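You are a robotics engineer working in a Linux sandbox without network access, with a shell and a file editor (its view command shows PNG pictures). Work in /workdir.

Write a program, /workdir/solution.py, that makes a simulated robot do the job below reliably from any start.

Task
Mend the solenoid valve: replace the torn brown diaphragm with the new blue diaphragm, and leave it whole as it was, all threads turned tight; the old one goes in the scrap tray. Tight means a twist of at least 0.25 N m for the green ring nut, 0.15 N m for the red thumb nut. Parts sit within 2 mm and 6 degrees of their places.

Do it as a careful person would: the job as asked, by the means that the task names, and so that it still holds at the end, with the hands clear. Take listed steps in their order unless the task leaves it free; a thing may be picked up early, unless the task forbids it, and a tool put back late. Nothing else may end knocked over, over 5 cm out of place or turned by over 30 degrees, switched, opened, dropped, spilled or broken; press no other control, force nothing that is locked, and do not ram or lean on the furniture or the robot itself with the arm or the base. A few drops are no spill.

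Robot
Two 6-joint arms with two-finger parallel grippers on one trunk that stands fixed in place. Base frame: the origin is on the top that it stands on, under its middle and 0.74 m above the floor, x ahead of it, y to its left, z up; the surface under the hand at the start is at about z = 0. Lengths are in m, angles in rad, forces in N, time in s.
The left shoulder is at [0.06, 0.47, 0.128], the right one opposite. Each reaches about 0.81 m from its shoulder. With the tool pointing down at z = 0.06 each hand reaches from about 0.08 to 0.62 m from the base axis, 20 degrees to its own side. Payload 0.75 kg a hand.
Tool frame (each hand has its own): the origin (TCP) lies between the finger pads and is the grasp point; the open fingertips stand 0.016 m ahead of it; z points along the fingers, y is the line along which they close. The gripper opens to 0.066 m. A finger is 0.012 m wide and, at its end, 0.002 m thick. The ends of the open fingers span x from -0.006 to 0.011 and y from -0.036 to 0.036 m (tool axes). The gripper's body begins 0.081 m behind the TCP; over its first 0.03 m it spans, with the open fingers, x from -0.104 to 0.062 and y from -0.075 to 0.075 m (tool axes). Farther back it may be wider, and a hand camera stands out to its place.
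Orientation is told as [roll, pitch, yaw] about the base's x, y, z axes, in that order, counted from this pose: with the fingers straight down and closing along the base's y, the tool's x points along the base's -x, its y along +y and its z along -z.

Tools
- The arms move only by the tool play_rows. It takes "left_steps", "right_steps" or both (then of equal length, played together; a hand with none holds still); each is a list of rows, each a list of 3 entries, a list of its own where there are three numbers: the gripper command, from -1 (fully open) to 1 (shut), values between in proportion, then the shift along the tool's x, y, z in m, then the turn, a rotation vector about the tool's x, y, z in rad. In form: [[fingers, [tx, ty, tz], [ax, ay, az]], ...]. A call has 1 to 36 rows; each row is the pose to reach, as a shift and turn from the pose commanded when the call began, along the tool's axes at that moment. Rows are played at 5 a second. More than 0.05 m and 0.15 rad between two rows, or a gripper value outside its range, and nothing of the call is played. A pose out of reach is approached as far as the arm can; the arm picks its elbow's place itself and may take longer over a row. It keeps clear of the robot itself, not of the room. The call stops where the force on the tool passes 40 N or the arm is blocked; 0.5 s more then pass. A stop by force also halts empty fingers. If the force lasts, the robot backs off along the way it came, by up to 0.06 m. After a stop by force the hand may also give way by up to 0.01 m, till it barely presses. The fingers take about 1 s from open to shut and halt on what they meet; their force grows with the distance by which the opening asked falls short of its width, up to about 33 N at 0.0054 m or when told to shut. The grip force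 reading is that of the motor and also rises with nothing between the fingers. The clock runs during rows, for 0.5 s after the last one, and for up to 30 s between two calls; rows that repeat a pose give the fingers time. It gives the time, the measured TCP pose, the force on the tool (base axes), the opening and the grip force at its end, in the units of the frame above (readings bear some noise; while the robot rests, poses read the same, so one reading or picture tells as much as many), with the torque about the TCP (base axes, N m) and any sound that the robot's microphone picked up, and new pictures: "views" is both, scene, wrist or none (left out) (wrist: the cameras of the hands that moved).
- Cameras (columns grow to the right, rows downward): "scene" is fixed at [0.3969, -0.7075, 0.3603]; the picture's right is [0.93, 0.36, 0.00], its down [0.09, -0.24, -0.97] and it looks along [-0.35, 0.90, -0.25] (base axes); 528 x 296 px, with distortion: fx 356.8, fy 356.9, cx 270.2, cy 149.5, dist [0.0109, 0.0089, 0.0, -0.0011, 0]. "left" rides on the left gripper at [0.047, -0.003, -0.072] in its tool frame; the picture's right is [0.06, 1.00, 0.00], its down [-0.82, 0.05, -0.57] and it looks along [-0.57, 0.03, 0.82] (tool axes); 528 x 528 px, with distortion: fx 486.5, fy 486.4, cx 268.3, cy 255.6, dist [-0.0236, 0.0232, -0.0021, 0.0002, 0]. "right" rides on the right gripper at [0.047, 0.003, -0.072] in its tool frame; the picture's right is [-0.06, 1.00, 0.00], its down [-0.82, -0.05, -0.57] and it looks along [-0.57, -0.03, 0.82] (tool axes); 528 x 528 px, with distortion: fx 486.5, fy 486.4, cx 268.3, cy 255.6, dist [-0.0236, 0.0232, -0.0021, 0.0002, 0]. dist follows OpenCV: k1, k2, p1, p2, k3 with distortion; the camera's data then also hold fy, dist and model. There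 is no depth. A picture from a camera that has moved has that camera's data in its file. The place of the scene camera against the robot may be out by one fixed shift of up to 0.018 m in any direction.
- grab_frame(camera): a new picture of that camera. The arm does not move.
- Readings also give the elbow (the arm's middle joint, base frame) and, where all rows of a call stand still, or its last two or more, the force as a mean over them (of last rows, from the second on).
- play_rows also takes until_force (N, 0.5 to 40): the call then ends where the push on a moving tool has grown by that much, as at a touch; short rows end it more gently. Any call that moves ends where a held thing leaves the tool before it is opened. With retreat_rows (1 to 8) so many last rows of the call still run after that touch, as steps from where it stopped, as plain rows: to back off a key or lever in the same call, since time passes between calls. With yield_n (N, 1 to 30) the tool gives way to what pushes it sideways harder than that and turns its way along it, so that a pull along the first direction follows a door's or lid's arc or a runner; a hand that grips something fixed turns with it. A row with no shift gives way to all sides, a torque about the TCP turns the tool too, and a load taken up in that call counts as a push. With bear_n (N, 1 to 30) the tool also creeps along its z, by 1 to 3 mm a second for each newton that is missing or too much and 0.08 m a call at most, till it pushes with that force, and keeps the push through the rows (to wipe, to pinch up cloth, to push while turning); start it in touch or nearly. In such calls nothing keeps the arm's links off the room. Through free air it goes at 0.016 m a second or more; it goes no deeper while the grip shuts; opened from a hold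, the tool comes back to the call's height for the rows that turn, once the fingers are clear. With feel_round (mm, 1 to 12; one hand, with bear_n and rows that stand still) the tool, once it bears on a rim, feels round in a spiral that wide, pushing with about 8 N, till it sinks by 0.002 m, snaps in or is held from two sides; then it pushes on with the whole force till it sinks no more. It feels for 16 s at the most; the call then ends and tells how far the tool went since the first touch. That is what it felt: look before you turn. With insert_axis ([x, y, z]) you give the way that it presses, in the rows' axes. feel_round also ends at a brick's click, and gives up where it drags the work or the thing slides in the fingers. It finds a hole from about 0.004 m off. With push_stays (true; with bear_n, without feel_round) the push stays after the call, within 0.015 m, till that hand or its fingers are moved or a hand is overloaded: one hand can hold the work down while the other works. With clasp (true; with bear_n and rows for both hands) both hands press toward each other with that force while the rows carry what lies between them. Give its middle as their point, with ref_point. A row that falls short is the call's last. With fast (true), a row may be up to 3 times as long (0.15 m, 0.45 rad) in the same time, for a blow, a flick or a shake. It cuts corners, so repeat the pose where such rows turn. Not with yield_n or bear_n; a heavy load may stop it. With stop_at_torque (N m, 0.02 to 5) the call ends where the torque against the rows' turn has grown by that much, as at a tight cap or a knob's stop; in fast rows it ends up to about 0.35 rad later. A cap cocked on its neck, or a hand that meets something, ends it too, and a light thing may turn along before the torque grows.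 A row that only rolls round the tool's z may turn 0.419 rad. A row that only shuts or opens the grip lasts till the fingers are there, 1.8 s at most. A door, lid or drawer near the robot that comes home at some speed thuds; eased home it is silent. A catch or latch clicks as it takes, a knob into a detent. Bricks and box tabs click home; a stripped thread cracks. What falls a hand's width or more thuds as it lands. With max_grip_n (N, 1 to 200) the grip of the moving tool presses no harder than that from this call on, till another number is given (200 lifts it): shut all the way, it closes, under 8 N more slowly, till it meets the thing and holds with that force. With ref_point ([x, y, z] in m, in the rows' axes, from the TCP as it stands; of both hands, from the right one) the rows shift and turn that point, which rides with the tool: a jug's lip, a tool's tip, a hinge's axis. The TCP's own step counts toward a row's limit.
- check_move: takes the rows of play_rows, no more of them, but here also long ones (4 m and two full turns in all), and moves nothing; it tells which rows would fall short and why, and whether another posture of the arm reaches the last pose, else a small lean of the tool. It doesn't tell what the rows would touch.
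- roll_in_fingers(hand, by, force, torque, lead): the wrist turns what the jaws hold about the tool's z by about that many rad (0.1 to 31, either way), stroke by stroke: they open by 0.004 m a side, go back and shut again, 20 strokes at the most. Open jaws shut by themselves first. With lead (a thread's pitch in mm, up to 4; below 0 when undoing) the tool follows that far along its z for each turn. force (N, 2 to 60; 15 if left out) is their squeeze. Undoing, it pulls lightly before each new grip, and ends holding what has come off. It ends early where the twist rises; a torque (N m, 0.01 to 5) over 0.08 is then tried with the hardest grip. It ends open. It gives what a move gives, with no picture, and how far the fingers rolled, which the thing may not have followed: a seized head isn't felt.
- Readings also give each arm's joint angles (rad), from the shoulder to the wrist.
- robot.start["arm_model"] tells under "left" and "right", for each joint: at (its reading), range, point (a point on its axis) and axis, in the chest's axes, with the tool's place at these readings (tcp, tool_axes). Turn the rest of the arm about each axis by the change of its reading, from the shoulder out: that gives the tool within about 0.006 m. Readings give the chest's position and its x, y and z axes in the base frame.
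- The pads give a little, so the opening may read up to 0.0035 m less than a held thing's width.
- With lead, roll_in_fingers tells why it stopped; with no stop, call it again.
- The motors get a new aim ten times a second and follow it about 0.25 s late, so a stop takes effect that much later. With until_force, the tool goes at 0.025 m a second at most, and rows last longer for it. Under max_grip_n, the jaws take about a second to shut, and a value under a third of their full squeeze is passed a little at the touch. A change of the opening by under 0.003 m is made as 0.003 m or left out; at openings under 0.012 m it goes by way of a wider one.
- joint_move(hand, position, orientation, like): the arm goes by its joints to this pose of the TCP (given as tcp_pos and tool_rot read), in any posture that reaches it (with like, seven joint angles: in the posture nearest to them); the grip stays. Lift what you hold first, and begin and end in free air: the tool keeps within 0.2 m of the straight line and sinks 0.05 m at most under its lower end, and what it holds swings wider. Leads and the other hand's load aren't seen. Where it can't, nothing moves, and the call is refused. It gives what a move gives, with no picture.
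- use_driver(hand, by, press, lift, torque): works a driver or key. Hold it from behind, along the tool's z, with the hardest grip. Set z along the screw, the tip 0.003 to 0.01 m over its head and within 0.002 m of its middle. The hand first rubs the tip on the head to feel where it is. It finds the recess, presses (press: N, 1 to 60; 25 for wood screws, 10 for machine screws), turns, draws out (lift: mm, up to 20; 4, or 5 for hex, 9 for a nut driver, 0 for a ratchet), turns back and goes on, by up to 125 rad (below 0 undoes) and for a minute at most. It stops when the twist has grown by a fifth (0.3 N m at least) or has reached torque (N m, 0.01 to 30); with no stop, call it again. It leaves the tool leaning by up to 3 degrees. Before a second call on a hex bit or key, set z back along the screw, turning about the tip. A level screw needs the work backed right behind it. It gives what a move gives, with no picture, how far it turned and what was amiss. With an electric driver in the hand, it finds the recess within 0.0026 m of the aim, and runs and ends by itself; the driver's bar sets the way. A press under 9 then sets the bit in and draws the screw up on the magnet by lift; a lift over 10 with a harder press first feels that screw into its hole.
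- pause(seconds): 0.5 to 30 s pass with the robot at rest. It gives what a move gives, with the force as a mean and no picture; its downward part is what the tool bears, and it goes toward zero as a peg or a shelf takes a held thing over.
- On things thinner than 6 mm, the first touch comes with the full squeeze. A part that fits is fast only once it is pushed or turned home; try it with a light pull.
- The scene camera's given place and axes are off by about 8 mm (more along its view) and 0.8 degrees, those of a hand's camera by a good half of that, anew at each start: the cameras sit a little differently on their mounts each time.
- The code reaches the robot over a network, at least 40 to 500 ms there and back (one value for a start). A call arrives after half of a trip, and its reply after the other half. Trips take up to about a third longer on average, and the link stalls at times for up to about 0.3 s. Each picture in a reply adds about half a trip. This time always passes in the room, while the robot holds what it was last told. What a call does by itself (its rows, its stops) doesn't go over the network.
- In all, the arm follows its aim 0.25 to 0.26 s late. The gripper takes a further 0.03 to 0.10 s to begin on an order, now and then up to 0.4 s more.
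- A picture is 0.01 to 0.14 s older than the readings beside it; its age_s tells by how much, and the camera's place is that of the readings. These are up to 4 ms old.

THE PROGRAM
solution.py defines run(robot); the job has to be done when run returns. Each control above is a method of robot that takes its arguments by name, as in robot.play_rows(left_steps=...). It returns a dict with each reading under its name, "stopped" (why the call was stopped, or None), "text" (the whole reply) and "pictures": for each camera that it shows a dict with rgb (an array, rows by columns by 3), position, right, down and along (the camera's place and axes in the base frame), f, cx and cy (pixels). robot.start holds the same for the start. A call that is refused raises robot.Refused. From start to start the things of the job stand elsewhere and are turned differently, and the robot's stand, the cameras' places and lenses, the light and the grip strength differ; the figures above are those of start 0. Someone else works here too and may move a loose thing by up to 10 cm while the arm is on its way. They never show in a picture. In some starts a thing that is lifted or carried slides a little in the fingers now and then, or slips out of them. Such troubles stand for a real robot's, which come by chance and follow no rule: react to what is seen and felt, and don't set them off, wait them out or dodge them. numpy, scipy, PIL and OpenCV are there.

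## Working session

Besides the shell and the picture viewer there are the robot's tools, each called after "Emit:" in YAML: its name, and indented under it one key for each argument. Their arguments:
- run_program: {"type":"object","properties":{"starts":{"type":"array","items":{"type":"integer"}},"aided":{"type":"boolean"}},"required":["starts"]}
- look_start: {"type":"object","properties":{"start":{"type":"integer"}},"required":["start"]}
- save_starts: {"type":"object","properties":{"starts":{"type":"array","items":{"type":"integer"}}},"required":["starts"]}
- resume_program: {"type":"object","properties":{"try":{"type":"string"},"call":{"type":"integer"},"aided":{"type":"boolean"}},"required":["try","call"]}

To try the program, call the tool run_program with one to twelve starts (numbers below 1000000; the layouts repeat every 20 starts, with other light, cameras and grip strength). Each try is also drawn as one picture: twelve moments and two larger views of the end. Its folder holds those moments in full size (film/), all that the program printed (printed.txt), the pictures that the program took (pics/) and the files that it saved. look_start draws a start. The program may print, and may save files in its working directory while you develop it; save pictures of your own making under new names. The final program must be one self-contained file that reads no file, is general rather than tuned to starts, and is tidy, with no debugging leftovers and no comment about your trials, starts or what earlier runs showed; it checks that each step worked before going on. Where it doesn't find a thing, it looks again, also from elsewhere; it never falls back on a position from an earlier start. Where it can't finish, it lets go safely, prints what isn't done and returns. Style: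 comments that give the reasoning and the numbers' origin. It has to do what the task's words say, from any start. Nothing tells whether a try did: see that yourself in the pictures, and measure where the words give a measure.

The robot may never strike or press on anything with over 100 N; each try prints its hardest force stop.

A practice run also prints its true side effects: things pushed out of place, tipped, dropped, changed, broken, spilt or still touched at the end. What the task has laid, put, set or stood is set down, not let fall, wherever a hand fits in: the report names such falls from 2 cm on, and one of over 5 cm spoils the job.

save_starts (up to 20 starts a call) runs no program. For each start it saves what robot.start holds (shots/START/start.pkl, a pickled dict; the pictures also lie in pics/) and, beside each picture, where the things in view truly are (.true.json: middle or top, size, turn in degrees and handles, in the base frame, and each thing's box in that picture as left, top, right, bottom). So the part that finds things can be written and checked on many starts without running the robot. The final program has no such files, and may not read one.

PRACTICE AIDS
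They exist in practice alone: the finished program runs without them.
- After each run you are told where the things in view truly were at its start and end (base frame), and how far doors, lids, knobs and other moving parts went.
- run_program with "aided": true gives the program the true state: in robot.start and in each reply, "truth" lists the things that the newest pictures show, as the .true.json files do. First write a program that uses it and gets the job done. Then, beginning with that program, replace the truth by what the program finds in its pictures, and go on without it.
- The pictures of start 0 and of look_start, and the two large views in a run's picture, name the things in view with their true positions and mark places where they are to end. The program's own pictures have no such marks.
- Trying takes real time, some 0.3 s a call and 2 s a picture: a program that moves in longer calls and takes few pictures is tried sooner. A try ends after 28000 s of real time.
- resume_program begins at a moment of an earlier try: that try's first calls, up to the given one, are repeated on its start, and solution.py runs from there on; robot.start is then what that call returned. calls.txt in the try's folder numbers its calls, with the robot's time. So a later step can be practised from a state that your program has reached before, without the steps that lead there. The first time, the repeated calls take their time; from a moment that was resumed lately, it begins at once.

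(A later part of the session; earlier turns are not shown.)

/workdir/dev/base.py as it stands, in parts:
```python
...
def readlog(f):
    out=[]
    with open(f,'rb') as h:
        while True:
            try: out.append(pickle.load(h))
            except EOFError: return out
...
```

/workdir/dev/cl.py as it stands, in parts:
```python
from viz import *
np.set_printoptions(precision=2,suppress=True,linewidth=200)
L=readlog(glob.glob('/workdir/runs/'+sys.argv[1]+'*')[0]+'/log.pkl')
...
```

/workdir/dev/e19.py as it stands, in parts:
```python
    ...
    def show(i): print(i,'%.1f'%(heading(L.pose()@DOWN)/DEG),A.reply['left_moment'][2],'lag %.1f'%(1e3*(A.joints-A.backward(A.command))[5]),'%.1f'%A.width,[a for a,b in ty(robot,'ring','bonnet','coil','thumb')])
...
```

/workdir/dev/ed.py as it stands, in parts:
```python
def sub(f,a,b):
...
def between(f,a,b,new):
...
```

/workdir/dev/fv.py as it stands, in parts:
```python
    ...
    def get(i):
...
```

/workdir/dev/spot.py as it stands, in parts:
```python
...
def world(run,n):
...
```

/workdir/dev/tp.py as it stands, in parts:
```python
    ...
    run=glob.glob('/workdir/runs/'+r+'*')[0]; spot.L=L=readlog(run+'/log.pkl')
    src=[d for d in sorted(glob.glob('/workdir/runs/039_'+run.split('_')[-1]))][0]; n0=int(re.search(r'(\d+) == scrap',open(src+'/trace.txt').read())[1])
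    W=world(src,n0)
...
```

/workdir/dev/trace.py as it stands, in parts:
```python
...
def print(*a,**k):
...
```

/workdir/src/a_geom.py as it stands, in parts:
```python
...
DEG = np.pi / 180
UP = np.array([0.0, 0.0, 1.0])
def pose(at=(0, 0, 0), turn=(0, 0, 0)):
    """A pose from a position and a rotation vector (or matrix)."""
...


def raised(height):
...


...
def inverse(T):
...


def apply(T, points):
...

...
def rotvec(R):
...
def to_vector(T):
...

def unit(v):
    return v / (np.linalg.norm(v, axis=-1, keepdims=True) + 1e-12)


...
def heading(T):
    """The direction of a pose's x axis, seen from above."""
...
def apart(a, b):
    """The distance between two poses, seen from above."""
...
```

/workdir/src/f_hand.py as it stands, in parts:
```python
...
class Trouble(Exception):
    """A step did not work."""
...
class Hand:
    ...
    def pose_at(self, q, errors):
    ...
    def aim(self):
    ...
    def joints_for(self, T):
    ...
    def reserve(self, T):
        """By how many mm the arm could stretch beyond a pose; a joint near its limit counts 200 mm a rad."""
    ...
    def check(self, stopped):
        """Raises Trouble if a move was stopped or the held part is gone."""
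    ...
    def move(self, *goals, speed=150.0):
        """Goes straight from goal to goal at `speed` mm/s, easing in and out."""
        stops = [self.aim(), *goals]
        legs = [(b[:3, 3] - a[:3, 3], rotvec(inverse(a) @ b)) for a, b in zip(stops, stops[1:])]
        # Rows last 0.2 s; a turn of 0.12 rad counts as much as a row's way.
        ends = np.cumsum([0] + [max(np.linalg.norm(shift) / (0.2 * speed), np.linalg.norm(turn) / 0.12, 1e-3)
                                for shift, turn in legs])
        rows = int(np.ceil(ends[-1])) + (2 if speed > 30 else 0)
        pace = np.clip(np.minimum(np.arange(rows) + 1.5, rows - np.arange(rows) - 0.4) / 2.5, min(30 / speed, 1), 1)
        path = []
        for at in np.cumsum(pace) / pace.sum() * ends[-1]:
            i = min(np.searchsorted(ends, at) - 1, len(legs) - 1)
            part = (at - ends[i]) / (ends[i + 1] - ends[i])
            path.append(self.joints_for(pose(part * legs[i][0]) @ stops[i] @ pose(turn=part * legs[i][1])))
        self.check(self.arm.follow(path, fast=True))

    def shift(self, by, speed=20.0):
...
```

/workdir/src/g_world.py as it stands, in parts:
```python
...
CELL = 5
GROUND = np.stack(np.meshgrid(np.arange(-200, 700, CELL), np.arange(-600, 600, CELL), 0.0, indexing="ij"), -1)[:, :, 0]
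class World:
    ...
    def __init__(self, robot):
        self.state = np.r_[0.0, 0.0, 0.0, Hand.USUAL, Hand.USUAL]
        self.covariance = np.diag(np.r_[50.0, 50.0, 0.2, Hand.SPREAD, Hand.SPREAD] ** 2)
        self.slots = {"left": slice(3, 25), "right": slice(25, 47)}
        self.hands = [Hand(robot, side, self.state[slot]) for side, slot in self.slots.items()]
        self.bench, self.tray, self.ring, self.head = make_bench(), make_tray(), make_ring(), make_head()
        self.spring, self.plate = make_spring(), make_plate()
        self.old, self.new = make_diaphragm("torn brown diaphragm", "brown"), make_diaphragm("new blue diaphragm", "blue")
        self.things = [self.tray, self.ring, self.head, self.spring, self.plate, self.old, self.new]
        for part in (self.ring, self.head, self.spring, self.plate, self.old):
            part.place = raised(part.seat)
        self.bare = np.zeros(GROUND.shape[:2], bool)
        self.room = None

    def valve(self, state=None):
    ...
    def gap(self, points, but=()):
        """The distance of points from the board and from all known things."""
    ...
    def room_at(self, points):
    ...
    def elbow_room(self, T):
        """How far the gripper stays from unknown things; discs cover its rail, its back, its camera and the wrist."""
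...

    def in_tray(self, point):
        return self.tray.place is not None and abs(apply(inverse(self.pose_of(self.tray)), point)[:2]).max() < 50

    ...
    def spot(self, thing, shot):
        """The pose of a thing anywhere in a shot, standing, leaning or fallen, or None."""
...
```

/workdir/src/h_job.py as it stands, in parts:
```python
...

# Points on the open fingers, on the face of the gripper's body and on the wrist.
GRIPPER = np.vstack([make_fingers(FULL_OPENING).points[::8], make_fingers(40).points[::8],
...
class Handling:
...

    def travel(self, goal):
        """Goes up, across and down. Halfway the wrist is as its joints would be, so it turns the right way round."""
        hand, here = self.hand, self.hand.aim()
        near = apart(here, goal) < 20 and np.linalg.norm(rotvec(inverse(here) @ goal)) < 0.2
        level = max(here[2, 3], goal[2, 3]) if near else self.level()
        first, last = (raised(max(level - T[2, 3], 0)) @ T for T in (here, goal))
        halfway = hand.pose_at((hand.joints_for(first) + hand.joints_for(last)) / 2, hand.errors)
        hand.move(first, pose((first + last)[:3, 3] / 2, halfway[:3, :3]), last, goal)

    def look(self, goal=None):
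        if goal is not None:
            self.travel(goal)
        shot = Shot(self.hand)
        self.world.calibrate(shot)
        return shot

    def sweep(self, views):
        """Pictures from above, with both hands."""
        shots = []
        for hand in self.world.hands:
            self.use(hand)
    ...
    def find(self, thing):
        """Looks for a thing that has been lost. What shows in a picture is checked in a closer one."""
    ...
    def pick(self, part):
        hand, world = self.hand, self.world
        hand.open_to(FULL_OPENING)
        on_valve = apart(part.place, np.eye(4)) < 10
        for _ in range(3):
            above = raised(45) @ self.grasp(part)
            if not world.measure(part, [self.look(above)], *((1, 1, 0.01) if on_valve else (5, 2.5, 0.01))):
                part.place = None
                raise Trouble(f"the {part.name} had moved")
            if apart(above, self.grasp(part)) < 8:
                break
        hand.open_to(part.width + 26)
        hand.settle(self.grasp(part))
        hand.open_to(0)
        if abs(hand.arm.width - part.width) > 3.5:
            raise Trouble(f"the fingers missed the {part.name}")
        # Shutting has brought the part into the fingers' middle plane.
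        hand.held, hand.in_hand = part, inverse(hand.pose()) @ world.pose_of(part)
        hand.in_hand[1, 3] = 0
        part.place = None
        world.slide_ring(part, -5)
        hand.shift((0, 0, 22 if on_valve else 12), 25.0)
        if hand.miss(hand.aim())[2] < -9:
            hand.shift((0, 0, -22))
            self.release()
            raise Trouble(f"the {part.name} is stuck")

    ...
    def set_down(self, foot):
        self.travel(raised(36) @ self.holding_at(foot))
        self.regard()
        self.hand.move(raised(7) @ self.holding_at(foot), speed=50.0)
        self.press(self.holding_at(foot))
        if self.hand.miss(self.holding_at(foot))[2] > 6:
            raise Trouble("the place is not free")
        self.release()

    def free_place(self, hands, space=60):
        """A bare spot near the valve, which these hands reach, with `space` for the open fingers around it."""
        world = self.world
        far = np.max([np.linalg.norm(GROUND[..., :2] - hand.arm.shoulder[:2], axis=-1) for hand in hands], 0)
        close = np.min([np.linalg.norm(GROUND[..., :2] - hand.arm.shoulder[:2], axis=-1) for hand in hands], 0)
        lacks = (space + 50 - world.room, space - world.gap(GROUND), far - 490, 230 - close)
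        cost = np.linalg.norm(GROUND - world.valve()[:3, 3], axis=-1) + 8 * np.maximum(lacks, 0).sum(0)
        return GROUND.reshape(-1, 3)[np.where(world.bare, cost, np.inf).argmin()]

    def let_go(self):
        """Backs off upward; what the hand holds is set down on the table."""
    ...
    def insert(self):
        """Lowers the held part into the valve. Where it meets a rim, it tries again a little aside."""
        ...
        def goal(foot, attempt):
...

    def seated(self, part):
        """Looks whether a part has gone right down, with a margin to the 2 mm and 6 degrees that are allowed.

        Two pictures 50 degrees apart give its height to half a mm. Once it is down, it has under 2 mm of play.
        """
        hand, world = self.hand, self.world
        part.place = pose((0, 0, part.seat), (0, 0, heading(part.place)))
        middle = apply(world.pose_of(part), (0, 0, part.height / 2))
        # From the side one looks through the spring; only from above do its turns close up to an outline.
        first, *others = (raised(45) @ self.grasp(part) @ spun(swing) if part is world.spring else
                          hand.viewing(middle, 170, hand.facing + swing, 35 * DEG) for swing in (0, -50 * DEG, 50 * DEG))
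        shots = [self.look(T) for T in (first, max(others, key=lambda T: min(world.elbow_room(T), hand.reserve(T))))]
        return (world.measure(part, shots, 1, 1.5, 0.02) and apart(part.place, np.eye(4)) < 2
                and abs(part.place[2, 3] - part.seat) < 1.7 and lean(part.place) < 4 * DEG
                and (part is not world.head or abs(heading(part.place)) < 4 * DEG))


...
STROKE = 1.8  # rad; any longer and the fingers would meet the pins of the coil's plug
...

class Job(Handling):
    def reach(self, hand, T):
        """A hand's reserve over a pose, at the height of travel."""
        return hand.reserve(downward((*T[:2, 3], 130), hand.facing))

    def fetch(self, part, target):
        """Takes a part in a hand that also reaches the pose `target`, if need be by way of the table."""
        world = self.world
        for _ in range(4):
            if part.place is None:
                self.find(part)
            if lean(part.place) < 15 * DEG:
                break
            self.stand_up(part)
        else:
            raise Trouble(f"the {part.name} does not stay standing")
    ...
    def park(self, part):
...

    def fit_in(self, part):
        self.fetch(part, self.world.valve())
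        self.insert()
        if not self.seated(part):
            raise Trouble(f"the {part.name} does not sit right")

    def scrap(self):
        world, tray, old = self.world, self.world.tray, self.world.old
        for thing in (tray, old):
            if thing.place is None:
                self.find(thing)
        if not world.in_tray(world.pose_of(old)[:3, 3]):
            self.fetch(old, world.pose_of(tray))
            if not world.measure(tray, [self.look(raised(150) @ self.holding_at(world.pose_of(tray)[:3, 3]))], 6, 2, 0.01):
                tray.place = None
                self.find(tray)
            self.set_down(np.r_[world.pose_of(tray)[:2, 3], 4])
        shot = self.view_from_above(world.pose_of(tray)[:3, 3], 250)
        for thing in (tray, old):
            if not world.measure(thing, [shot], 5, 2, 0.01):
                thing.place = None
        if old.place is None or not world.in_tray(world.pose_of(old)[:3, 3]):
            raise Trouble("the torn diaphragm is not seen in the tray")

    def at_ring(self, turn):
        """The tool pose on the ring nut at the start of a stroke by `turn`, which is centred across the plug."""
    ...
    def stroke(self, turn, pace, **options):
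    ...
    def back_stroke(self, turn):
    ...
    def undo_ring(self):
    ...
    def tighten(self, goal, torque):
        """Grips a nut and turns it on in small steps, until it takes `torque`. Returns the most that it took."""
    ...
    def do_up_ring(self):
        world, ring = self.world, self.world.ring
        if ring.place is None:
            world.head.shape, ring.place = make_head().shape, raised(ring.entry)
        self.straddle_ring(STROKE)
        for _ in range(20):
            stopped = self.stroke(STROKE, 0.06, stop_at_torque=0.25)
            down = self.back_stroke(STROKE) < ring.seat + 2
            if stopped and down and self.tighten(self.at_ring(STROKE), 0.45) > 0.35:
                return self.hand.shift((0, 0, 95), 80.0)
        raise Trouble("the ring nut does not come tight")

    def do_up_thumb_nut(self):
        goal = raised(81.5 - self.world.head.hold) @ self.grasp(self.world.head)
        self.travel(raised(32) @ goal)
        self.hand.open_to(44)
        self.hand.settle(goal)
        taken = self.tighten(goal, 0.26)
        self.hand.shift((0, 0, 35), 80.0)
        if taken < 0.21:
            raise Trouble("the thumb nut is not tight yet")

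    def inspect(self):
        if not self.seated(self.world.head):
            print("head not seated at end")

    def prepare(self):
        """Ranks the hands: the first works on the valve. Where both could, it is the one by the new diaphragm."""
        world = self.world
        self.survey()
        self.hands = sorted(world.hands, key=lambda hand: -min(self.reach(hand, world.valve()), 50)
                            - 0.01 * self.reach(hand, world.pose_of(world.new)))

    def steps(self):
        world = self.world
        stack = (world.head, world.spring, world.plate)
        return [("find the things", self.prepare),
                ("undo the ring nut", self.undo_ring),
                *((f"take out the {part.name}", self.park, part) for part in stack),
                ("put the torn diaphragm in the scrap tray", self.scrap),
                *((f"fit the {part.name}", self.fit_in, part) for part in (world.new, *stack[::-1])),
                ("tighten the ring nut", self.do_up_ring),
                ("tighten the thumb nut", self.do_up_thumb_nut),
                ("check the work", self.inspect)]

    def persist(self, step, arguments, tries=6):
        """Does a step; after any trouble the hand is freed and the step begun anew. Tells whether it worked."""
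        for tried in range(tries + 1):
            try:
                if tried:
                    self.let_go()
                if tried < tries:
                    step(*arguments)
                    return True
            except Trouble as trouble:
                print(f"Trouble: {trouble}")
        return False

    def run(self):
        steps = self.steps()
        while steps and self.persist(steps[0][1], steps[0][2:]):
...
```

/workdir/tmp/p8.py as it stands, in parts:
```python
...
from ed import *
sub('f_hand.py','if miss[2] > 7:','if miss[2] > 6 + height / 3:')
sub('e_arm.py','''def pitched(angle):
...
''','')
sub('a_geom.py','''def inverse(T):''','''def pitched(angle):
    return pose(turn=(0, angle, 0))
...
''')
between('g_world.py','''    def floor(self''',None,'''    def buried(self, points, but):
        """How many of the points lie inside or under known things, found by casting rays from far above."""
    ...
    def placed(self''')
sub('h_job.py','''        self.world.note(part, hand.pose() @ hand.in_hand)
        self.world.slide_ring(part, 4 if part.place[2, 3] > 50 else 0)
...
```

Emit:
resume_program:
  try: "runs/052_start123"
  call: 405
  aided: true

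```text
start 123: the program ran to its end; ended at 1084 s after 175 calls; force stops 0; side effects: none; picture: runs/053_start123/film.png
truly, at the start (base frame, m): new blue diaphragm middle [0.185, 0.276, 0.013], turned -102.0 degrees; grey valve bonnet middle [0.2, 0.05, 0.097], turned -90.0 degrees; solenoid coil middle [0.2, 0.041, 0.11], turned -90.0 degrees; green ring nut middle [0.2, 0.05, 0.065], turned -90.0 degrees; red thumb nut middle [0.2, 0.05, 0.13], turned -90.0 degrees; scrap tray top [0.198, -0.231, 0.004], turned -113.0 degrees; leaflet middle [0.457, 0.063, 0.133], turned -80.0 degrees; scrap tray middle [0.198, -0.231, 0.018], turned -113.0 degrees; silicone grease tub middle [0.605, -0.39, 0.03], turned -75.0 degrees
truly, at the end (base frame, m): grey valve bonnet middle [0.2, 0.05, 0.097], turned -92.0 degrees; solenoid coil middle [0.2, 0.04, 0.11], turned -92.0 degrees; green ring nut middle [0.2, 0.05, 0.065], turned 43.0 degrees; red thumb nut middle [0.2, 0.05, 0.13], turned -93.0 degrees; torn brown diaphragm middle [0.199, -0.229, 0.017], turned -90.0 degrees; scrap tray top [0.198, -0.231, 0.004], turned -113.0 degrees; leaflet middle [0.457, 0.063, 0.133], turned -80.0 degrees; scrap tray middle [0.198, -0.231, 0.018], turned -113.0 degrees
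```

```bash
cd /workdir; ./tv 053 | grep -v "measure"; ./tv 053 | tail -3; TRIES=4 ./mkd 039_start127 192 5 9 "{'torn':[(1,0.5,35)],'new':[(1,0.0,-35)],'plate':[(1,0.0,-45)],'spring':[(1,1.0,0)]}"
```

```text
0 == fit_in valve head t 0 left
44  press True [ 0.1 -0.7  2.4] [0.3, 0.7, 9.7] TRUE 200 49 foot 63 yaw -91 tilt 0
52 == do_up_ring t 838.5 left
PRINT tight [0.01 0.03 0.06 0.04] [0.   0.24 0.31 0.44 0.47 0.54]
149 == do_up_thumb_nut t 1044.4 left
PRINT tight [0.07 0.06 0.03 0.09] [0.   0.06 0.19 0.32 0.31]
END 175 1083.7
PRINT tight [0.07 0.06 0.03 0.09] [0.   0.06 0.19 0.32 0.31]
175  measure valve head True #50 0.74/435 199.8 49.3 60.6 yaw -91 lean 0.8 TRUE 200 50 foot 61 yaw -92 tilt 0
END 175 1083.7
try=runs/039_start127 call=192
```

Emit:
resume_program:
  try: "runs/039_start127"
  call: 192
  aided: true

```text
start 127: the program ran to its end; ended at 466 s after 79 calls; force stops 1, the hardest at 43 N; side effects: tv torn was dropped, not set down; picture: runs/054_start127/film.png
truly, at the start (base frame, m): new blue diaphragm middle [0.246, 0.247, 0.013], turned -46.0 degrees; grey valve bonnet middle [0.2, -0.05, 0.097], turned -90.0 degrees; solenoid coil middle [0.2, -0.059, 0.11], turned -90.0 degrees; green ring nut middle [0.2, -0.05, 0.065], turned -90.0 degrees; red thumb nut middle [0.2, -0.05, 0.13], turned -90.0 degrees; scrap tray top [0.274, -0.266, 0.004], turned -128.0 degrees; leaflet middle [0.475, 0.085, 0.133], turned -107.0 degrees; scrap tray middle [0.274, -0.266, 0.018], turned -128.0 degrees; silicone grease tub middle [0.605, -0.49, 0.03], turned -75.0 degrees
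truly, at the end (base frame, m): new blue diaphragm middle [0.246, 0.247, 0.013], turned -46.0 degrees; white backing plate middle [0.424, -0.243, 0.007], turned -90.0 degrees; valve spring middle [0.106, -0.121, 0.01], turned -91.0 degrees; grey valve bonnet middle [0.107, -0.23, 0.036], turned -90.0 degrees; solenoid coil middle [0.107, -0.24, 0.049], turned -90.0 degrees; green ring nut middle [0.108, -0.231, 0.009], turned -37.0 degrees; red thumb nut middle [0.107, -0.23, 0.069], turned -90.0 degrees; torn brown diaphragm middle [0.227, -0.207, 0.011], turned 145.0 degrees; scrap tray top [0.283, -0.259, 0.004], turned -128.0 degrees; scrap tray middle [0.283, -0.259, 0.018], turned -128.0 degrees; leaflet middle [0.483, 0.088, 0.133], turned -105.0 degrees
FAILED 79 AssertionError()
```

```bash
cd /workdir; N=70 ./tv 054 | grep -v "measure.*True\|press True"
```

```text
0 == scrap t 0 right
PRINT drop torn brown diaphragm
PRINT Trouble: the torn brown diaphragm slipped out of the fingers
22 == scrap t 330.2 right
26  found torn brown diaphragm 220.9 -210.3 18.7 yaw -165 lean 127.4 TRUE 231 -208 foot -21 yaw 149 tilt 128
26 == stand_up torn brown diaphragm t 337.3 right
PRINT Trouble: something is in the way
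33 == scrap t 354.5 right
49  found torn brown diaphragm 217.1 -209.5 19.1 yaw -166 lean 126.7 TRUE 227 -207 foot -21 yaw 145 tilt 127
49 == stand_up torn brown diaphragm t 393.4 right
PRINT Trouble: something is in the way
55 == scrap t 408.4 right
71  found torn brown diaphragm 217.1 -209.4 19.0 yaw -166 lean 126.7 TRUE 227 -207 foot -21 yaw 145 tilt 127
71 == stand_up torn brown diaphragm t 448.0 right
STOPPED 75 stopped in row 5 (right hand): the force on the tool passed its limit at 43 N 
PRINT Trouble: stopped in row 5 (right hand): the force on the tool passed its limit at 43 N 
Traceback (most recent call last):
AssertionError
END 79 465.8
```

```bash
cd /workdir/dev; cat > moved.py <<'E'
"things other than the job's parts that moved"
from viz import *
for a in sys.argv[1:]:
  for run in sorted(glob.glob('/workdir/runs/'+a+'*')):
    last={}
    for n,(name,k,o) in enumerate(readlog(run+'/log.pkl')):
        for t in o.get('truth',[]) if o.get('pictures') else []:
            if t.get('centre') is None or any(w in t['name'] for w in ('diaph','nut','coil','bonnet','plate','spring')): continue
            p=1e3*np.array(t['centre'])
            if t['name'] in last and np.linalg.norm(p-last[t['name']][1])>1.5: print(os.path.basename(run),t['name'],last[t['name']][0],n,last[t['name']][1].round(),p.round())
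            last[t['name']]=n,p
E
python3 moved.py 038 039 043 054
```

```text
038_start119 scrap tray 220 230 [ 137. -237.   18.] [ 137. -235.   18.]
039_start127 leaflet 174 183 [475.  85. 133.] [487.  77. 133.]
039_start127 leaflet 192 195 [487.  77. 133.] [481.  90. 133.]
043_start127 leaflet 0 3 [487.  77. 133.] [482.  90. 133.]
054_start127 leaflet 0 3 [487.  77. 133.] [483.  88. 133.]
054_start127 scrap tray 49 57 [ 274. -266.   18.] [ 278. -264.   18.]
```

```bash
cd /workdir/dev; python3 cl.py 039_start127 174 195 | cut -c1-120 | sed -n '1p;6,9p;14,18p'; cat > mapv.py <<'E'
from spot import *
import spot
ims=[]
for a in sys.argv[1:]:
  for run in sorted(glob.glob('/workdir/runs/'+a+'*')):
    spot.L=L=readlog(run+'/log.pkl'); n0=int([l for l in open(run+'/trace.txt') if '== scrap' in l][0].split()[0]); W=world(run,n0)
    im=np.where(W.bare[...,None],(200,220,200),(120,120,120)).astype(np.uint8); im[W.room==0]=(40,40,40); im[W.gap(GROUND)<=0]=(60,120,200); k=1.45
    im=cv2.resize(im,None,fx=k,fy=k,interpolation=cv2.INTER_NEAREST); px=lambda p:tuple(np.rint((np.array(p[:2])-GROUND[0,0,:2])[::-1]/CELL*k).astype(int))
    T={}
    for _,_,o in L[:30]:
        for t in o.get('truth',[]):
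            if t.get('centre') is not None: T[t['name']]=t
    for t in T.values():
        if any(w in t['name'] for w in ('diaph','nut','coil','bonnet','plate','spring')): continue
        s=np.array(t['size'])*500; P=pose(1e3*np.array(t['centre']),(0,0,t['yaw']*DEG))
        cv2.polylines(im,[np.array([px(apply(P,(a*s[0],b*s[1],0))) for a,b in ((1,1),(1,-1),(-1,-1),(-1,1))])],True,(255,0,255))
    im=np.ascontiguousarray(im[::-1,::-1]); cv2.putText(im,run[-3:],(2,12),0,0.45,(0,255,255)); ims.append(im)
show(ims,4)
E
python3 mapv.py 039
```

```text
175 play r 2 [194. -48. 133.] z [-0.06  0.03 -1.  ] q [1.23 0.31 1.47 0.07 1.36 0.47] w45 F15 []
180 play r 2 [196. -48.  85.] z [-0.07  0.03 -1.  ] q [1.23 0.36 1.56 0.08 1.22 0.44] w20 F4 []
181 play r 6 [196. -47. 107.] z [-0.07  0.03 -1.  ] q [1.23 0.34 1.52 0.08 1.28 0.45] w20 F9 []
182 play r 16 [ 421. -240.   61.] z [-0.04  0.06 -1.  ] q [ 0.54  0.35  1.67  0.07  1.13 -0.24] w20 F6 []
184 play r 6 [ 422. -240.   31.] z [-0.03  0.06 -1.  ] q [ 0.54  0.39  1.71  0.08  1.04 -0.24] w20 F6 []
189 play r 2 [ 421. -240.   21.] z [-0.04  0.05 -1.  ] q [ 0.54  0.41  1.72  0.08  1.02 -0.24] w36 F6 []
190 play r 7 [ 423. -240.   65.] z [-0.04  0.06 -1.  ] q [ 0.53  0.34  1.66  0.08  1.14 -0.24] w36 F8 []
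191 play r 2 [ 422. -240.   67.] z [-0.04  0.06 -1.  ] q [ 0.53  0.34  1.66  0.08  1.15 -0.25] w66 F7 []
193 play r 2 [ 422. -240.   67.] z [-0.04  0.06 -1.  ] q [ 0.53  0.34  1.66  0.08  1.15 -0.25] w66 F7 []
194 play r 15 [194. -48. 132.] z [-0.07  0.03 -1.  ] q [1.23 0.31 1.47 0.07 1.35 0.45] w66 F17 []
```

View /workdir/tmp/a.png

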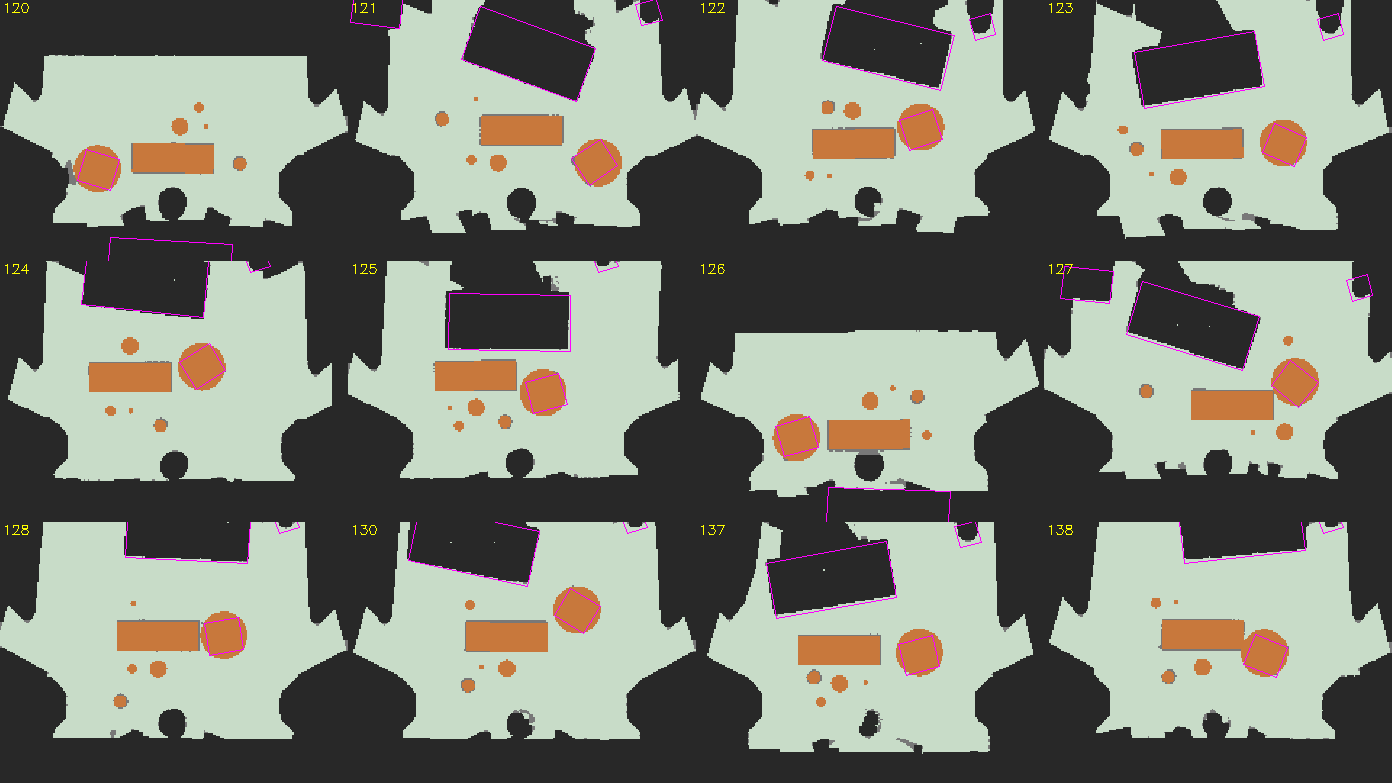

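```bash
cd /workdir/dev; python3 - <<'E'
from ed import *
sub('a_geom.py','''def unit(v):''','''def blend(a, b, share):
    """The pose that lies this share of the straight way from `a` to `b`."""
    return pose(share * (b - a)[:3, 3]) @ a @ pose(turn=share * rotvec(inverse(a) @ b))


def unit(v):''')
between('f_hand.py','        legs = [','        rows = int(np.ceil(ends','''        legs = [to_vector(inverse(a) @ b) for a, b in zip(stops, goals)]
        # Rows last 0.2 s; a turn of 0.12 rad counts as much as a row's way.
        ends = np.cumsum([0] + [max(np.linalg.norm(leg[:3]) / (0.2 * speed), np.linalg.norm(leg[3:]) / 0.12, 1e-3)
                                for leg in legs])
''')
between('f_hand.py','            part = (at - ends[i])','        self.check(self.arm.follow','''            path.append(self.joints_for(blend(stops[i], goals[i], (at - ends[i]) / (ends[i + 1] - ends[i]))))
''')
sub('g_world.py','''        self.room = None
''','''        self.room = np.full(self.bare.shape, np.inf)
''')
sub('g_world.py','''    def in_tray(self, point):''','''    def on_valve(self, part):
        return part.place is not None and np.hypot(*part.place[:2, 3]) < 10

    def in_tray(self, point):''')
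sub('g_world.py','''        for part in (self.ring, self.head,''','''        self.stack = [self.new, self.plate, self.spring, self.head]
        for part in (self.ring, self.head,''')
between('h_job.py','    def travel','    def look','''    def travel(self, goal):
        """Goes up, across and down. The way across bends aside from unknown things."""
        hand, here = self.hand, self.hand.aim()
        near = apart(here, goal) < 20 and np.linalg.norm(rotvec(inverse(here) @ goal)) < 0.2
        level = max(here[2, 3], goal[2, 3]) if near else self.level()
        first, last = (raised(max(level - T[2, 3], 0)) @ T for T in (here, goal))
        # Halfway the wrist is as its joints would be, so that it turns the right way round.
        halfway = hand.pose_at((hand.joints_for(first) + hand.joints_for(last)) / 2, hand.errors)

        def via(bend):
            return pose((first + last)[:3, 3] / 2 + bend * np.cross(UP, (last - first)[:3, 3]), halfway[:3, :3])

        def cost(bend):
            way = [blend(end, via(bend), share) for end in (first, last) for share in (0.3, 0.6, 0.9)]
            return (sum(max(15 - self.world.elbow_room(T), 0) for T in way if T[2, 3] < TALLEST)
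                    + 60 * abs(bend) + 10 * max(20 - hand.reserve(via(bend)), 0))

        hand.move(first, via(min((0, -0.15, 0.15, -0.3, 0.3), key=cost)), last, goal)

''')
sub('h_job.py','''# Points on the open fingers, on''','''TALLEST = 280  # the TCP's height for passing over unknown things; the leaflet is 266 mm tall

# Points on the open fingers, on''')
sub('h_job.py','''        lacks = (space + 50 - world.room, space - world.gap(GROUND), far - 490, 230 - close)
''','''        room = np.minimum(world.room, world.room_at(0.7 * GROUND + 0.3 * world.valve()[:3, 3]) + space / 6)
        lacks = (space + 50 - room, space - world.gap(GROUND), far - 490, 230 - close)
''')
sub('h_job.py','on_valve = apart(part.place, np.eye(4)) < 10','on_valve = world.on_valve(part)')
sub('h_job.py','''            raise Trouble("the place is not free")''','''            self.world.bare &= np.linalg.norm(GROUND - foot, axis=-1) > 70
            raise Trouble("the place is not free")''')
between('h_job.py','    def fit_in','    def scrap','''    def fit_in(self, part):
        """Puts a part into the valve. After any trouble, the part that belongs under it is first checked again."""
        world = self.world
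        if self.troubled and part is not world.new:
            if part.place is None:
                self.find(part)
            if world.on_valve(part):
                self.park(part)
            below = world.stack[world.stack.index(part) - 1]
            if not (world.on_valve(below) and self.seated(below)):
                self.fit_in(below)
        self.fetch(part, world.valve())
        self.insert()
        if not self.seated(part):
            raise Trouble(f"the {part.name} does not sit right")

''')
between('h_job.py','''        for _ in range(20):
            stopped''','    def do_up_thumb_nut','''        early_stops = 0
        for _ in range(20):
            stopped = self.stroke(STROKE, 0.06, stop_at_torque=0.25)
            down = self.back_stroke(STROKE) < ring.seat + 2
            if stopped and down and self.tighten(self.at_ring(STROKE), 0.45) > 0.35:
                return self.hand.shift((0, 0, 95), 80.0)
            early_stops = early_stops + 1 if stopped and not down else 0
            if early_stops == 4:
                self.undo_ring()
                raise Trouble("the ring nut jammed on its thread")
        raise Trouble("the ring nut does not come tight")

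''')
between('h_job.py','    def inspect','    def prepare','''    def inspect(self):
        if not self.seated(self.world.head, 6 * DEG):
            raise Trouble("the valve head does not sit as it did")

''')
sub('h_job.py','def seated(self, part):','def seated(self, part, turn=4 * DEG):')
sub('h_job.py','abs(heading(part.place)) < 4 * DEG','abs(heading(part.place)) < turn')
between('h_job.py','    def steps','    def run','''    def steps(self):
        stack = self.world.stack
        return [("find the things", self.prepare),
                ("undo the ring nut", self.undo_ring),
                *((f"take out the {part.name}", self.park, part) for part in stack[:0:-1]),
                ("put the torn diaphragm in the scrap tray", self.scrap),
                *((f"fit the {part.name}", self.fit_in, part) for part in stack),
                ("tighten the ring nut", self.do_up_ring),
                ("tighten the thumb nut", self.do_up_thumb_nut),
                ("check the work", self.inspect)]

    def persist(self, step, arguments, tries=6):
        """Does a step; after any trouble the hand is freed and the step begun anew. Tells whether it worked."""
        self.troubled = False
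        for tried in range(tries + 1):
            try:
                if self.troubled:
                    self.let_go()
                if tried < tries:
                    step(*arguments)
                    return True
            except Trouble as trouble:
                print(f"Trouble: {trouble}")
                self.troubled = True
        return False

''')
sub('h_job.py','''class Job(Handling):
''','''class Job(Handling):
    """The steps of the job. `hands` is in the order of preference; `troubled` tells that a step is being repeated."""

    def __init__(self, robot):
        super().__init__(robot)
        self.hands, self.troubled = self.world.hands, False

''')
E
cd ..; ./mk
```

```text
(no output)
```

Emit:
run_program:
  starts: [127,108,148,168,141,142,143,144,145,146,149,151]
  aided: true

```text
start 127: the program ran to its end; ended at 865 s after 548 calls; force stops 0; side effects: none; picture: runs/055_start127/film.png
truly, at the start (base frame, m): new blue diaphragm middle [0.246, 0.247, 0.013], turned -46.0 degrees; grey valve bonnet middle [0.2, -0.05, 0.097], turned -90.0 degrees; solenoid coil middle [0.2, -0.059, 0.11], turned -90.0 degrees; green ring nut middle [0.2, -0.05, 0.065], turned -90.0 degrees; red thumb nut middle [0.2, -0.05, 0.13], turned -90.0 degrees; scrap tray top [0.274, -0.266, 0.004], turned -128.0 degrees; leaflet middle [0.475, 0.085, 0.133], turned -107.0 degrees; scrap tray middle [0.274, -0.266, 0.018], turned -128.0 degrees; silicone grease tub middle [0.605, -0.49, 0.03], turned -75.0 degrees
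truly, at the end (base frame, m): new blue diaphragm middle [0.2, -0.05, 0.071], turned -35.0 degrees; white backing plate middle [0.199, -0.051, 0.067], turned -91.0 degrees; grey valve bonnet middle [0.199, -0.05, 0.097], turned -90.0 degrees; solenoid coil middle [0.199, -0.059, 0.11], turned -90.0 degrees; green ring nut middle [0.2, -0.05, 0.065], turned 54.0 degrees; red thumb nut middle [0.199, -0.05, 0.13], turned -90.0 degrees; torn brown diaphragm middle [0.274, -0.265, 0.017], turned -90.0 degrees; scrap tray top [0.274, -0.265, 0.004], turned -128.0 degrees; scrap tray middle [0.274, -0.265, 0.018], turned -128.0 degrees

start 108: the program ran to its end; ended at 792 s after 506 calls; force stops 0; side effects: none; picture: runs/055_start108/film.png
truly, at the start (base frame, m): new blue diaphragm middle [0.075, 0.18, 0.013], turned 34.0 degrees; grey valve bonnet middle [0.3, 0.05, 0.097], turned -90.0 degrees; solenoid coil middle [0.3, 0.041, 0.11], turned -90.0 degrees; green ring nut middle [0.3, 0.05, 0.065], turned -90.0 degrees; red thumb nut middle [0.3, 0.05, 0.13], turned -90.0 degrees; scrap tray top [0.303, -0.174, 0.004], turned -80.0 degrees; scrap tray middle [0.303, -0.174, 0.018], turned -80.0 degrees; leaflet middle [0.661, -0.05, 0.133], turned -93.0 degrees
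truly, at the end (base frame, m): grey valve bonnet middle [0.3, 0.05, 0.097], turned -91.0 degrees; solenoid coil middle [0.3, 0.041, 0.11], turned -91.0 degrees; green ring nut middle [0.3, 0.05, 0.065], turned 54.0 degrees; red thumb nut middle [0.3, 0.05, 0.13], turned -92.0 degrees; torn brown diaphragm middle [0.302, -0.173, 0.017], turned -45.0 degrees; scrap tray top [0.303, -0.173, 0.004], turned -80.0 degrees; scrap tray middle [0.303, -0.173, 0.018], turned -80.0 degrees

start 148: the program ran to its end; ended at 779 s after 549 calls; force stops 0; side effects: none; picture: runs/055_start148/film.png
truly, at the start (base frame, m): new blue diaphragm middle [0.075, 0.18, 0.013], turned 34.0 degrees; grey valve bonnet middle [0.3, 0.05, 0.097], turned -90.0 degrees; solenoid coil middle [0.3, 0.041, 0.11], turned -90.0 degrees; green ring nut middle [0.3, 0.05, 0.065], turned -90.0 degrees; red thumb nut middle [0.3, 0.05, 0.13], turned -90.0 degrees; scrap tray top [0.303, -0.174, 0.004], turned -80.0 degrees; scrap tray middle [0.303, -0.174, 0.018], turned -80.0 degrees; leaflet middle [0.661, -0.05, 0.133], turned -93.0 degrees
truly, at the end (base frame, m): grey valve bonnet middle [0.3, 0.05, 0.097], turned -90.0 degrees; solenoid coil middle [0.3, 0.041, 0.11], turned -90.0 degrees; green ring nut middle [0.3, 0.05, 0.065], turned 51.0 degrees; red thumb nut middle [0.3, 0.05, 0.13], turned -90.0 degrees; torn brown diaphragm middle [0.303, -0.173, 0.017], turned -45.0 degrees; scrap tray top [0.303, -0.173, 0.004], turned -80.0 degrees; scrap tray middle [0.303, -0.173, 0.018], turned -80.0 degrees

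start 168: the program ran to its end; ended at 746 s after 503 calls; force stops 0; side effects: none; picture: runs/055_start168/film.png
truly, at the start (base frame, m): new blue diaphragm middle [0.075, 0.18, 0.013], turned 34.0 degrees; grey valve bonnet middle [0.3, 0.05, 0.097], turned -90.0 degrees; solenoid coil middle [0.3, 0.041, 0.11], turned -90.0 degrees; green ring nut middle [0.3, 0.05, 0.065], turned -90.0 degrees; red thumb nut middle [0.3, 0.05, 0.13], turned -90.0 degrees; scrap tray top [0.303, -0.174, 0.004], turned -80.0 degrees; scrap tray middle [0.303, -0.174, 0.018], turned -80.0 degrees; leaflet middle [0.661, -0.05, 0.133], turned -93.0 degrees
truly, at the end (base frame, m): grey valve bonnet middle [0.3, 0.049, 0.097], turned -91.0 degrees; solenoid coil middle [0.3, 0.04, 0.11], turned -91.0 degrees; green ring nut middle [0.3, 0.05, 0.065], turned 51.0 degrees; red thumb nut middle [0.3, 0.049, 0.13], turned -91.0 degrees; torn brown diaphragm middle [0.302, -0.173, 0.017], turned -74.0 degrees; scrap tray top [0.303, -0.174, 0.004], turned -80.0 degrees; scrap tray middle [0.303, -0.174, 0.018], turned -80.0 degrees

start 141: the program ran to its end; ended at 848 s after 521 calls; force stops 0; side effects: none; picture: runs/055_start141/film.png
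truly, at the start (base frame, m): new blue diaphragm middle [0.289, 0.274, 0.013], turned 39.0 degrees; grey valve bonnet middle [0.25, 0.0, 0.097], turned -90.0 degrees; solenoid coil middle [0.25, -0.009, 0.11], turned -90.0 degrees; green ring nut middle [0.25, 0.0, 0.065], turned -90.0 degrees; red thumb nut middle [0.25, 0.0, 0.13], turned -90.0 degrees; scrap tray top [0.139, -0.252, 0.004], turned -56.0 degrees; leaflet middle [0.512, -0.024, 0.133], turned -110.0 degrees; scrap tray middle [0.139, -0.252, 0.018], turned -56.0 degrees
truly, at the end (base frame, m): grey valve bonnet middle [0.25, 0.0, 0.097], turned -90.0 degrees; solenoid coil middle [0.25, -0.01, 0.11], turned -90.0 degrees; green ring nut middle [0.25, 0.0, 0.065], turned 38.0 degrees; red thumb nut middle [0.25, 0.0, 0.13], turned -90.0 degrees; torn brown diaphragm middle [0.138, -0.253, 0.017], turned -90.0 degrees; scrap tray top [0.139, -0.251, 0.004], turned -56.0 degrees; scrap tray middle [0.139, -0.251, 0.018], turned -56.0 degrees

start 142: the program ran to its end; ended at 803 s after 497 calls; force stops 0; side effects: none; picture: runs/055_start142/film.png
truly, at the start (base frame, m): new blue diaphragm middle [0.324, 0.136, 0.013], turned -22.0 degrees; grey valve bonnet middle [0.2, 0.05, 0.097], turned -90.0 degrees; solenoid coil middle [0.2, 0.041, 0.11], turned -90.0 degrees; green ring nut middle [0.2, 0.05, 0.065], turned -90.0 degrees; red thumb nut middle [0.2, 0.05, 0.13], turned -90.0 degrees; scrap tray top [0.25, -0.178, 0.004], turned -71.0 degrees; scrap tray middle [0.25, -0.178, 0.018], turned -71.0 degrees; leaflet middle [0.532, -0.066, 0.133], turned -104.0 degrees
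truly, at the end (base frame, m): grey valve bonnet middle [0.2, 0.05, 0.097], turned -91.0 degrees; solenoid coil middle [0.2, 0.04, 0.11], turned -91.0 degrees; green ring nut middle [0.2, 0.05, 0.065], turned 60.0 degrees; red thumb nut middle [0.2, 0.05, 0.13], turned -92.0 degrees; torn brown diaphragm middle [0.249, -0.174, 0.017], turned -90.0 degrees; scrap tray top [0.25, -0.177, 0.004], turned -71.0 degrees; scrap tray middle [0.25, -0.177, 0.018], turned -71.0 degrees

start 143: the program ran to its end; ended at 740 s after 483 calls; force stops 0; side effects: none; picture: runs/055_start143/film.png
truly, at the start (base frame, m): new blue diaphragm middle [0.185, 0.276, 0.013], turned -102.0 degrees; grey valve bonnet middle [0.2, 0.05, 0.097], turned -90.0 degrees; solenoid coil middle [0.2, 0.041, 0.11], turned -90.0 degrees; green ring nut middle [0.2, 0.05, 0.065], turned -90.0 degrees; red thumb nut middle [0.2, 0.05, 0.13], turned -90.0 degrees; leaflet middle [0.457, 0.063, 0.133], turned -80.0 degrees; scrap tray middle [0.198, -0.231, 0.018], turned -113.0 degrees
truly, at the end (base frame, m): grey valve bonnet middle [0.2, 0.051, 0.097], turned -90.0 degrees; solenoid coil middle [0.2, 0.041, 0.11], turned -90.0 degrees; green ring nut middle [0.2, 0.05, 0.065], turned -46.0 degrees; red thumb nut middle [0.2, 0.051, 0.13], turned -91.0 degrees; torn brown diaphragm middle [0.199, -0.231, 0.017], turned -90.0 degrees; scrap tray top [0.198, -0.231, 0.004], turned -113.0 degrees; scrap tray middle [0.198, -0.231, 0.018], turned -113.0 degrees

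start 144: the program ran to its end; ended at 429 s after 242 calls; force stops 3, the hardest at 52 N; side effects: none; picture: runs/055_start144/film.png
truly, at the start (base frame, m): new blue diaphragm middle [0.137, 0.047, 0.013], turned -46.0 degrees; grey valve bonnet middle [0.3, 0.15, 0.097], turned -90.0 degrees; solenoid coil middle [0.3, 0.141, 0.11], turned -90.0 degrees; green ring nut middle [0.3, 0.15, 0.065], turned -90.0 degrees; red thumb nut middle [0.3, 0.15, 0.13], turned -90.0 degrees; leaflet middle [0.621, 0.097, 0.133], turned -96.0 degrees
truly, at the end (base frame, m): new blue diaphragm middle [0.137, 0.047, 0.013], turned -46.0 degrees; white backing plate middle [0.301, 0.149, 0.068], turned -89.0 degrees; valve spring middle [0.302, 0.149, 0.084], turned -87.0 degrees; grey valve bonnet middle [0.211, 0.127, 0.025], turned 33.0 degrees; solenoid coil middle [0.21, 0.141, 0.017], turned 33.0 degrees; green ring nut middle [0.212, 0.127, 0.027], turned 170.0 degrees; red thumb nut middle [0.191, 0.151, 0.013], turned 33.0 degrees; torn brown diaphragm middle [0.301, 0.15, 0.071], turned -90.0 degrees; scrap tray top [0.335, -0.101, 0.004], turned -58.0 degrees; scrap tray middle [0.335, -0.101, 0.018], turned -58.0 degrees

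start 145: the program ran to its end; ended at 945 s after 517 calls; force stops 0; side effects: none; picture: runs/055_start145/film.png
truly, at the start (base frame, m): new blue diaphragm middle [0.14, 0.049, 0.013], turned -165.0 degrees; grey valve bonnet middle [0.3, 0.15, 0.097], turned -90.0 degrees; solenoid coil middle [0.3, 0.141, 0.11], turned -90.0 degrees; green ring nut middle [0.3, 0.15, 0.065], turned -90.0 degrees; red thumb nut middle [0.3, 0.15, 0.13], turned -90.0 degrees; scrap tray top [0.241, -0.085, 0.004], turned -75.0 degrees; leaflet middle [0.487, 0.041, 0.133], turned -91.0 degrees
truly, at the end (base frame, m): grey valve bonnet middle [0.301, 0.15, 0.097], turned -90.0 degrees; solenoid coil middle [0.301, 0.14, 0.11], turned -90.0 degrees; green ring nut middle [0.3, 0.15, 0.065], turned 51.0 degrees; red thumb nut middle [0.301, 0.15, 0.13], turned -91.0 degrees; torn brown diaphragm middle [0.243, -0.086, 0.017], turned -85.0 degrees; scrap tray top [0.241, -0.085, 0.004], turned -75.0 degrees; scrap tray middle [0.241, -0.085, 0.018], turned -75.0 degrees

start 146: the program ran to its end; ended at 857 s after 503 calls; force stops 0; side effects: none; picture: runs/055_start146/film.png
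truly, at the start (base frame, m): new blue diaphragm middle [0.231, -0.167, 0.013], turned 92.0 degrees; grey valve bonnet middle [0.1, 0.0, 0.097], turned 90.0 degrees; solenoid coil middle [0.1, 0.009, 0.11], turned 90.0 degrees; green ring nut middle [0.1, 0.0, 0.065], turned 90.0 degrees; red thumb nut middle [0.1, 0.0, 0.13], turned 90.0 degrees; scrap tray middle [0.092, 0.25, 0.018], turned 106.0 degrees
truly, at the end (base frame, m): grey valve bonnet middle [0.1, 0.001, 0.097], turned 90.0 degrees; solenoid coil middle [0.1, 0.01, 0.11], turned 90.0 degrees; green ring nut middle [0.1, 0.0, 0.065], turned -140.0 degrees; red thumb nut middle [0.1, 0.001, 0.13], turned 88.0 degrees; torn brown diaphragm middle [0.092, 0.246, 0.017], turned 35.0 degrees; scrap tray top [0.092, 0.249, 0.004], turned 106.0 degrees; scrap tray middle [0.092, 0.249, 0.018], turned 106.0 degrees

start 149: the program ran to its end; ended at 1505 s after 867 calls; force stops 0; side effects: none; picture: runs/055_start149/film.png
truly, at the start (base frame, m): new blue diaphragm middle [0.109, -0.155, 0.013], turned -118.0 degrees; grey valve bonnet middle [0.15, 0.1, 0.097], turned 90.0 degrees; solenoid coil middle [0.15, 0.109, 0.11], turned 90.0 degrees; green ring nut middle [0.15, 0.1, 0.065], turned 90.0 degrees; red thumb nut middle [0.15, 0.1, 0.13], turned 90.0 degrees; scrap tray middle [0.015, 0.251, 0.018], turned 91.0 degrees
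truly, at the end (base frame, m): grey valve bonnet middle [0.15, 0.1, 0.097], turned 90.0 degrees; solenoid coil middle [0.15, 0.109, 0.11], turned 90.0 degrees; green ring nut middle [0.15, 0.1, 0.065], turned -131.0 degrees; red thumb nut middle [0.15, 0.1, 0.13], turned 89.0 degrees; torn brown diaphragm middle [0.015, 0.251, 0.017], turned 90.0 degrees; scrap tray middle [0.015, 0.251, 0.018], turned 91.0 degrees

start 151: the program ran to its end; ended at 850 s after 538 calls; force stops 0; side effects: none; picture: runs/055_start151/film.png
truly, at the start (base frame, m): new blue diaphragm middle [0.259, 0.254, 0.013], turned 42.0 degrees; grey valve bonnet middle [0.15, 0.0, 0.097], turned -90.0 degrees; solenoid coil middle [0.15, -0.009, 0.11], turned -90.0 degrees; green ring nut middle [0.15, 0.0, 0.065], turned -90.0 degrees; red thumb nut middle [0.15, 0.0, 0.13], turned -90.0 degrees; leaflet middle [0.502, 0.001, 0.133], turned -77.0 degrees; scrap tray middle [0.108, -0.244, 0.018], turned -59.0 degrees
truly, at the end (base frame, m): grey valve bonnet middle [0.15, 0.001, 0.097], turned -90.0 degrees; solenoid coil middle [0.15, -0.009, 0.11], turned -90.0 degrees; green ring nut middle [0.15, 0.0, 0.065], turned -54.0 degrees; red thumb nut middle [0.15, 0.001, 0.13], turned -91.0 degrees; torn brown diaphragm middle [0.108, -0.243, 0.017], turned -90.0 degrees; scrap tray middle [0.108, -0.244, 0.018], turned -59.0 degrees; silicone grease tub middle [0.555, -0.44, 0.03], turned -75.0 degrees
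```

```bash
cd /workdir; N=16 W=130 ./sm 055 | grep -v "^END\|is mended"; cd dev; python3 moved.py 055
```

```text
## 055_start108
## 055_start127
229  measure new blue diaphragm False #70 0.00/167 246.0 246.3 1.8 yaw -0 lean 0.2 TRUE 295 264 foot 0 yaw -35 tilt 0
PRINT Trouble: the new blue diaphragm had moved
236  found new blue diaphragm 294.8 262.6 -0.5 yaw 30 lean 0.7 TRUE 295 264 foot 0 yaw -35 tilt 0
## 055_start141
## 055_start142
## 055_start143
## 055_start144
STOPPED 128 stopped in row 7 (left hand): the held thing left the tool
TEXT 128 ['heard: thud']
PRINT Trouble: the valve head slipped out of the fingers
136  found valve head 350.6 149.8 38.8 yaw -129 lean 113.3 TRUE 379 134 foot -18 yaw -128 tilt 113
158  found valve head 66.6 204.6 36.2 yaw -116 lean 112.8 TRUE 96 197 foot -18 yaw -113 tilt 112
STOPPED 162 stopped in row 5 (left hand): the force on the tool passed its limit at 50 N (the readings are from after the stop)
PRINT Trouble: stopped in row 5 (left hand): the force on the tool passed its limit at 50 N (the readings are from after the stop)
170  found valve head 66.4 204.8 36.0 yaw -116 lean 112.6 TRUE 96 196 foot -18 yaw -114 tilt 112
STOPPED 174 stopped in row 5 (left hand): the force on the tool passed its limit at 52 N (the readings are from after the stop)
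PRINT Trouble: stopped in row 5 (left hand): the force on the tool passed its limit at 52 N (the readings are from after the stop)
182  found valve head 66.7 204.4 35.3 yaw -116 lean 112.8 TRUE 96 196 foot -18 yaw -114 tilt 112
STOPPED 201 stopped in row 4 (left hand): the force on the tool passed its limit at 49 N (the readings are from after the stop)
PRINT Trouble: stopped in row 4 (left hand): the force on the tool passed its limit at 49 N (the readings are from after the stop)
205  regard #57 0.47/243 [-59.8  -0.6  41.8] [51.9  0.1] w 23.0 227.1 106.9 61.2 yaw 55 lean 64.9 TRUE 208 124 foot 32 yaw 52 tilt
218  found valve head 228.8 107.1 35.4 yaw 41 lean 109.3 TRUE 204 130 foot -18 yaw 41 tilt 108
PRINT Trouble: something is in the way
## 055_start145
## 055_start146
## 055_start148
## 055_start149
PRINT Trouble: the fingers missed the spring
321  measure spring False #92 0.00/106 260.7 189.2 1.3 yaw 90 lean 1.5 TRUE 263 250 foot 0 yaw 90 tilt 0
PRINT Trouble: the spring had moved
397  found spring 262.6 238.4 8.7 yaw 78 lean 90.0 TRUE 263 250 foot 0 yaw 90 tilt 0
426  found spring 314.3 222.4 8.7 yaw 67 lean 90.0 TRUE 318 232 foot -3 yaw -28 tilt 90
PRINT Trouble: the spring is not to be found
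PRINT Trouble: the spring is not to be found
660  found spring 314.5 231.0 -1.2 yaw -0 lean 1.6 TRUE 317 232 foot 0 yaw 80 tilt 0
## 055_start151
269  measure new blue diaphragm False #75 0.42/154 150.8 -0.0 58.6 yaw 28 lean 0.4 TRUE 150 0 foot 58 yaw 42 tilt 0
PRINT Trouble: the new blue diaphragm does not sit right
## 055_start168
```

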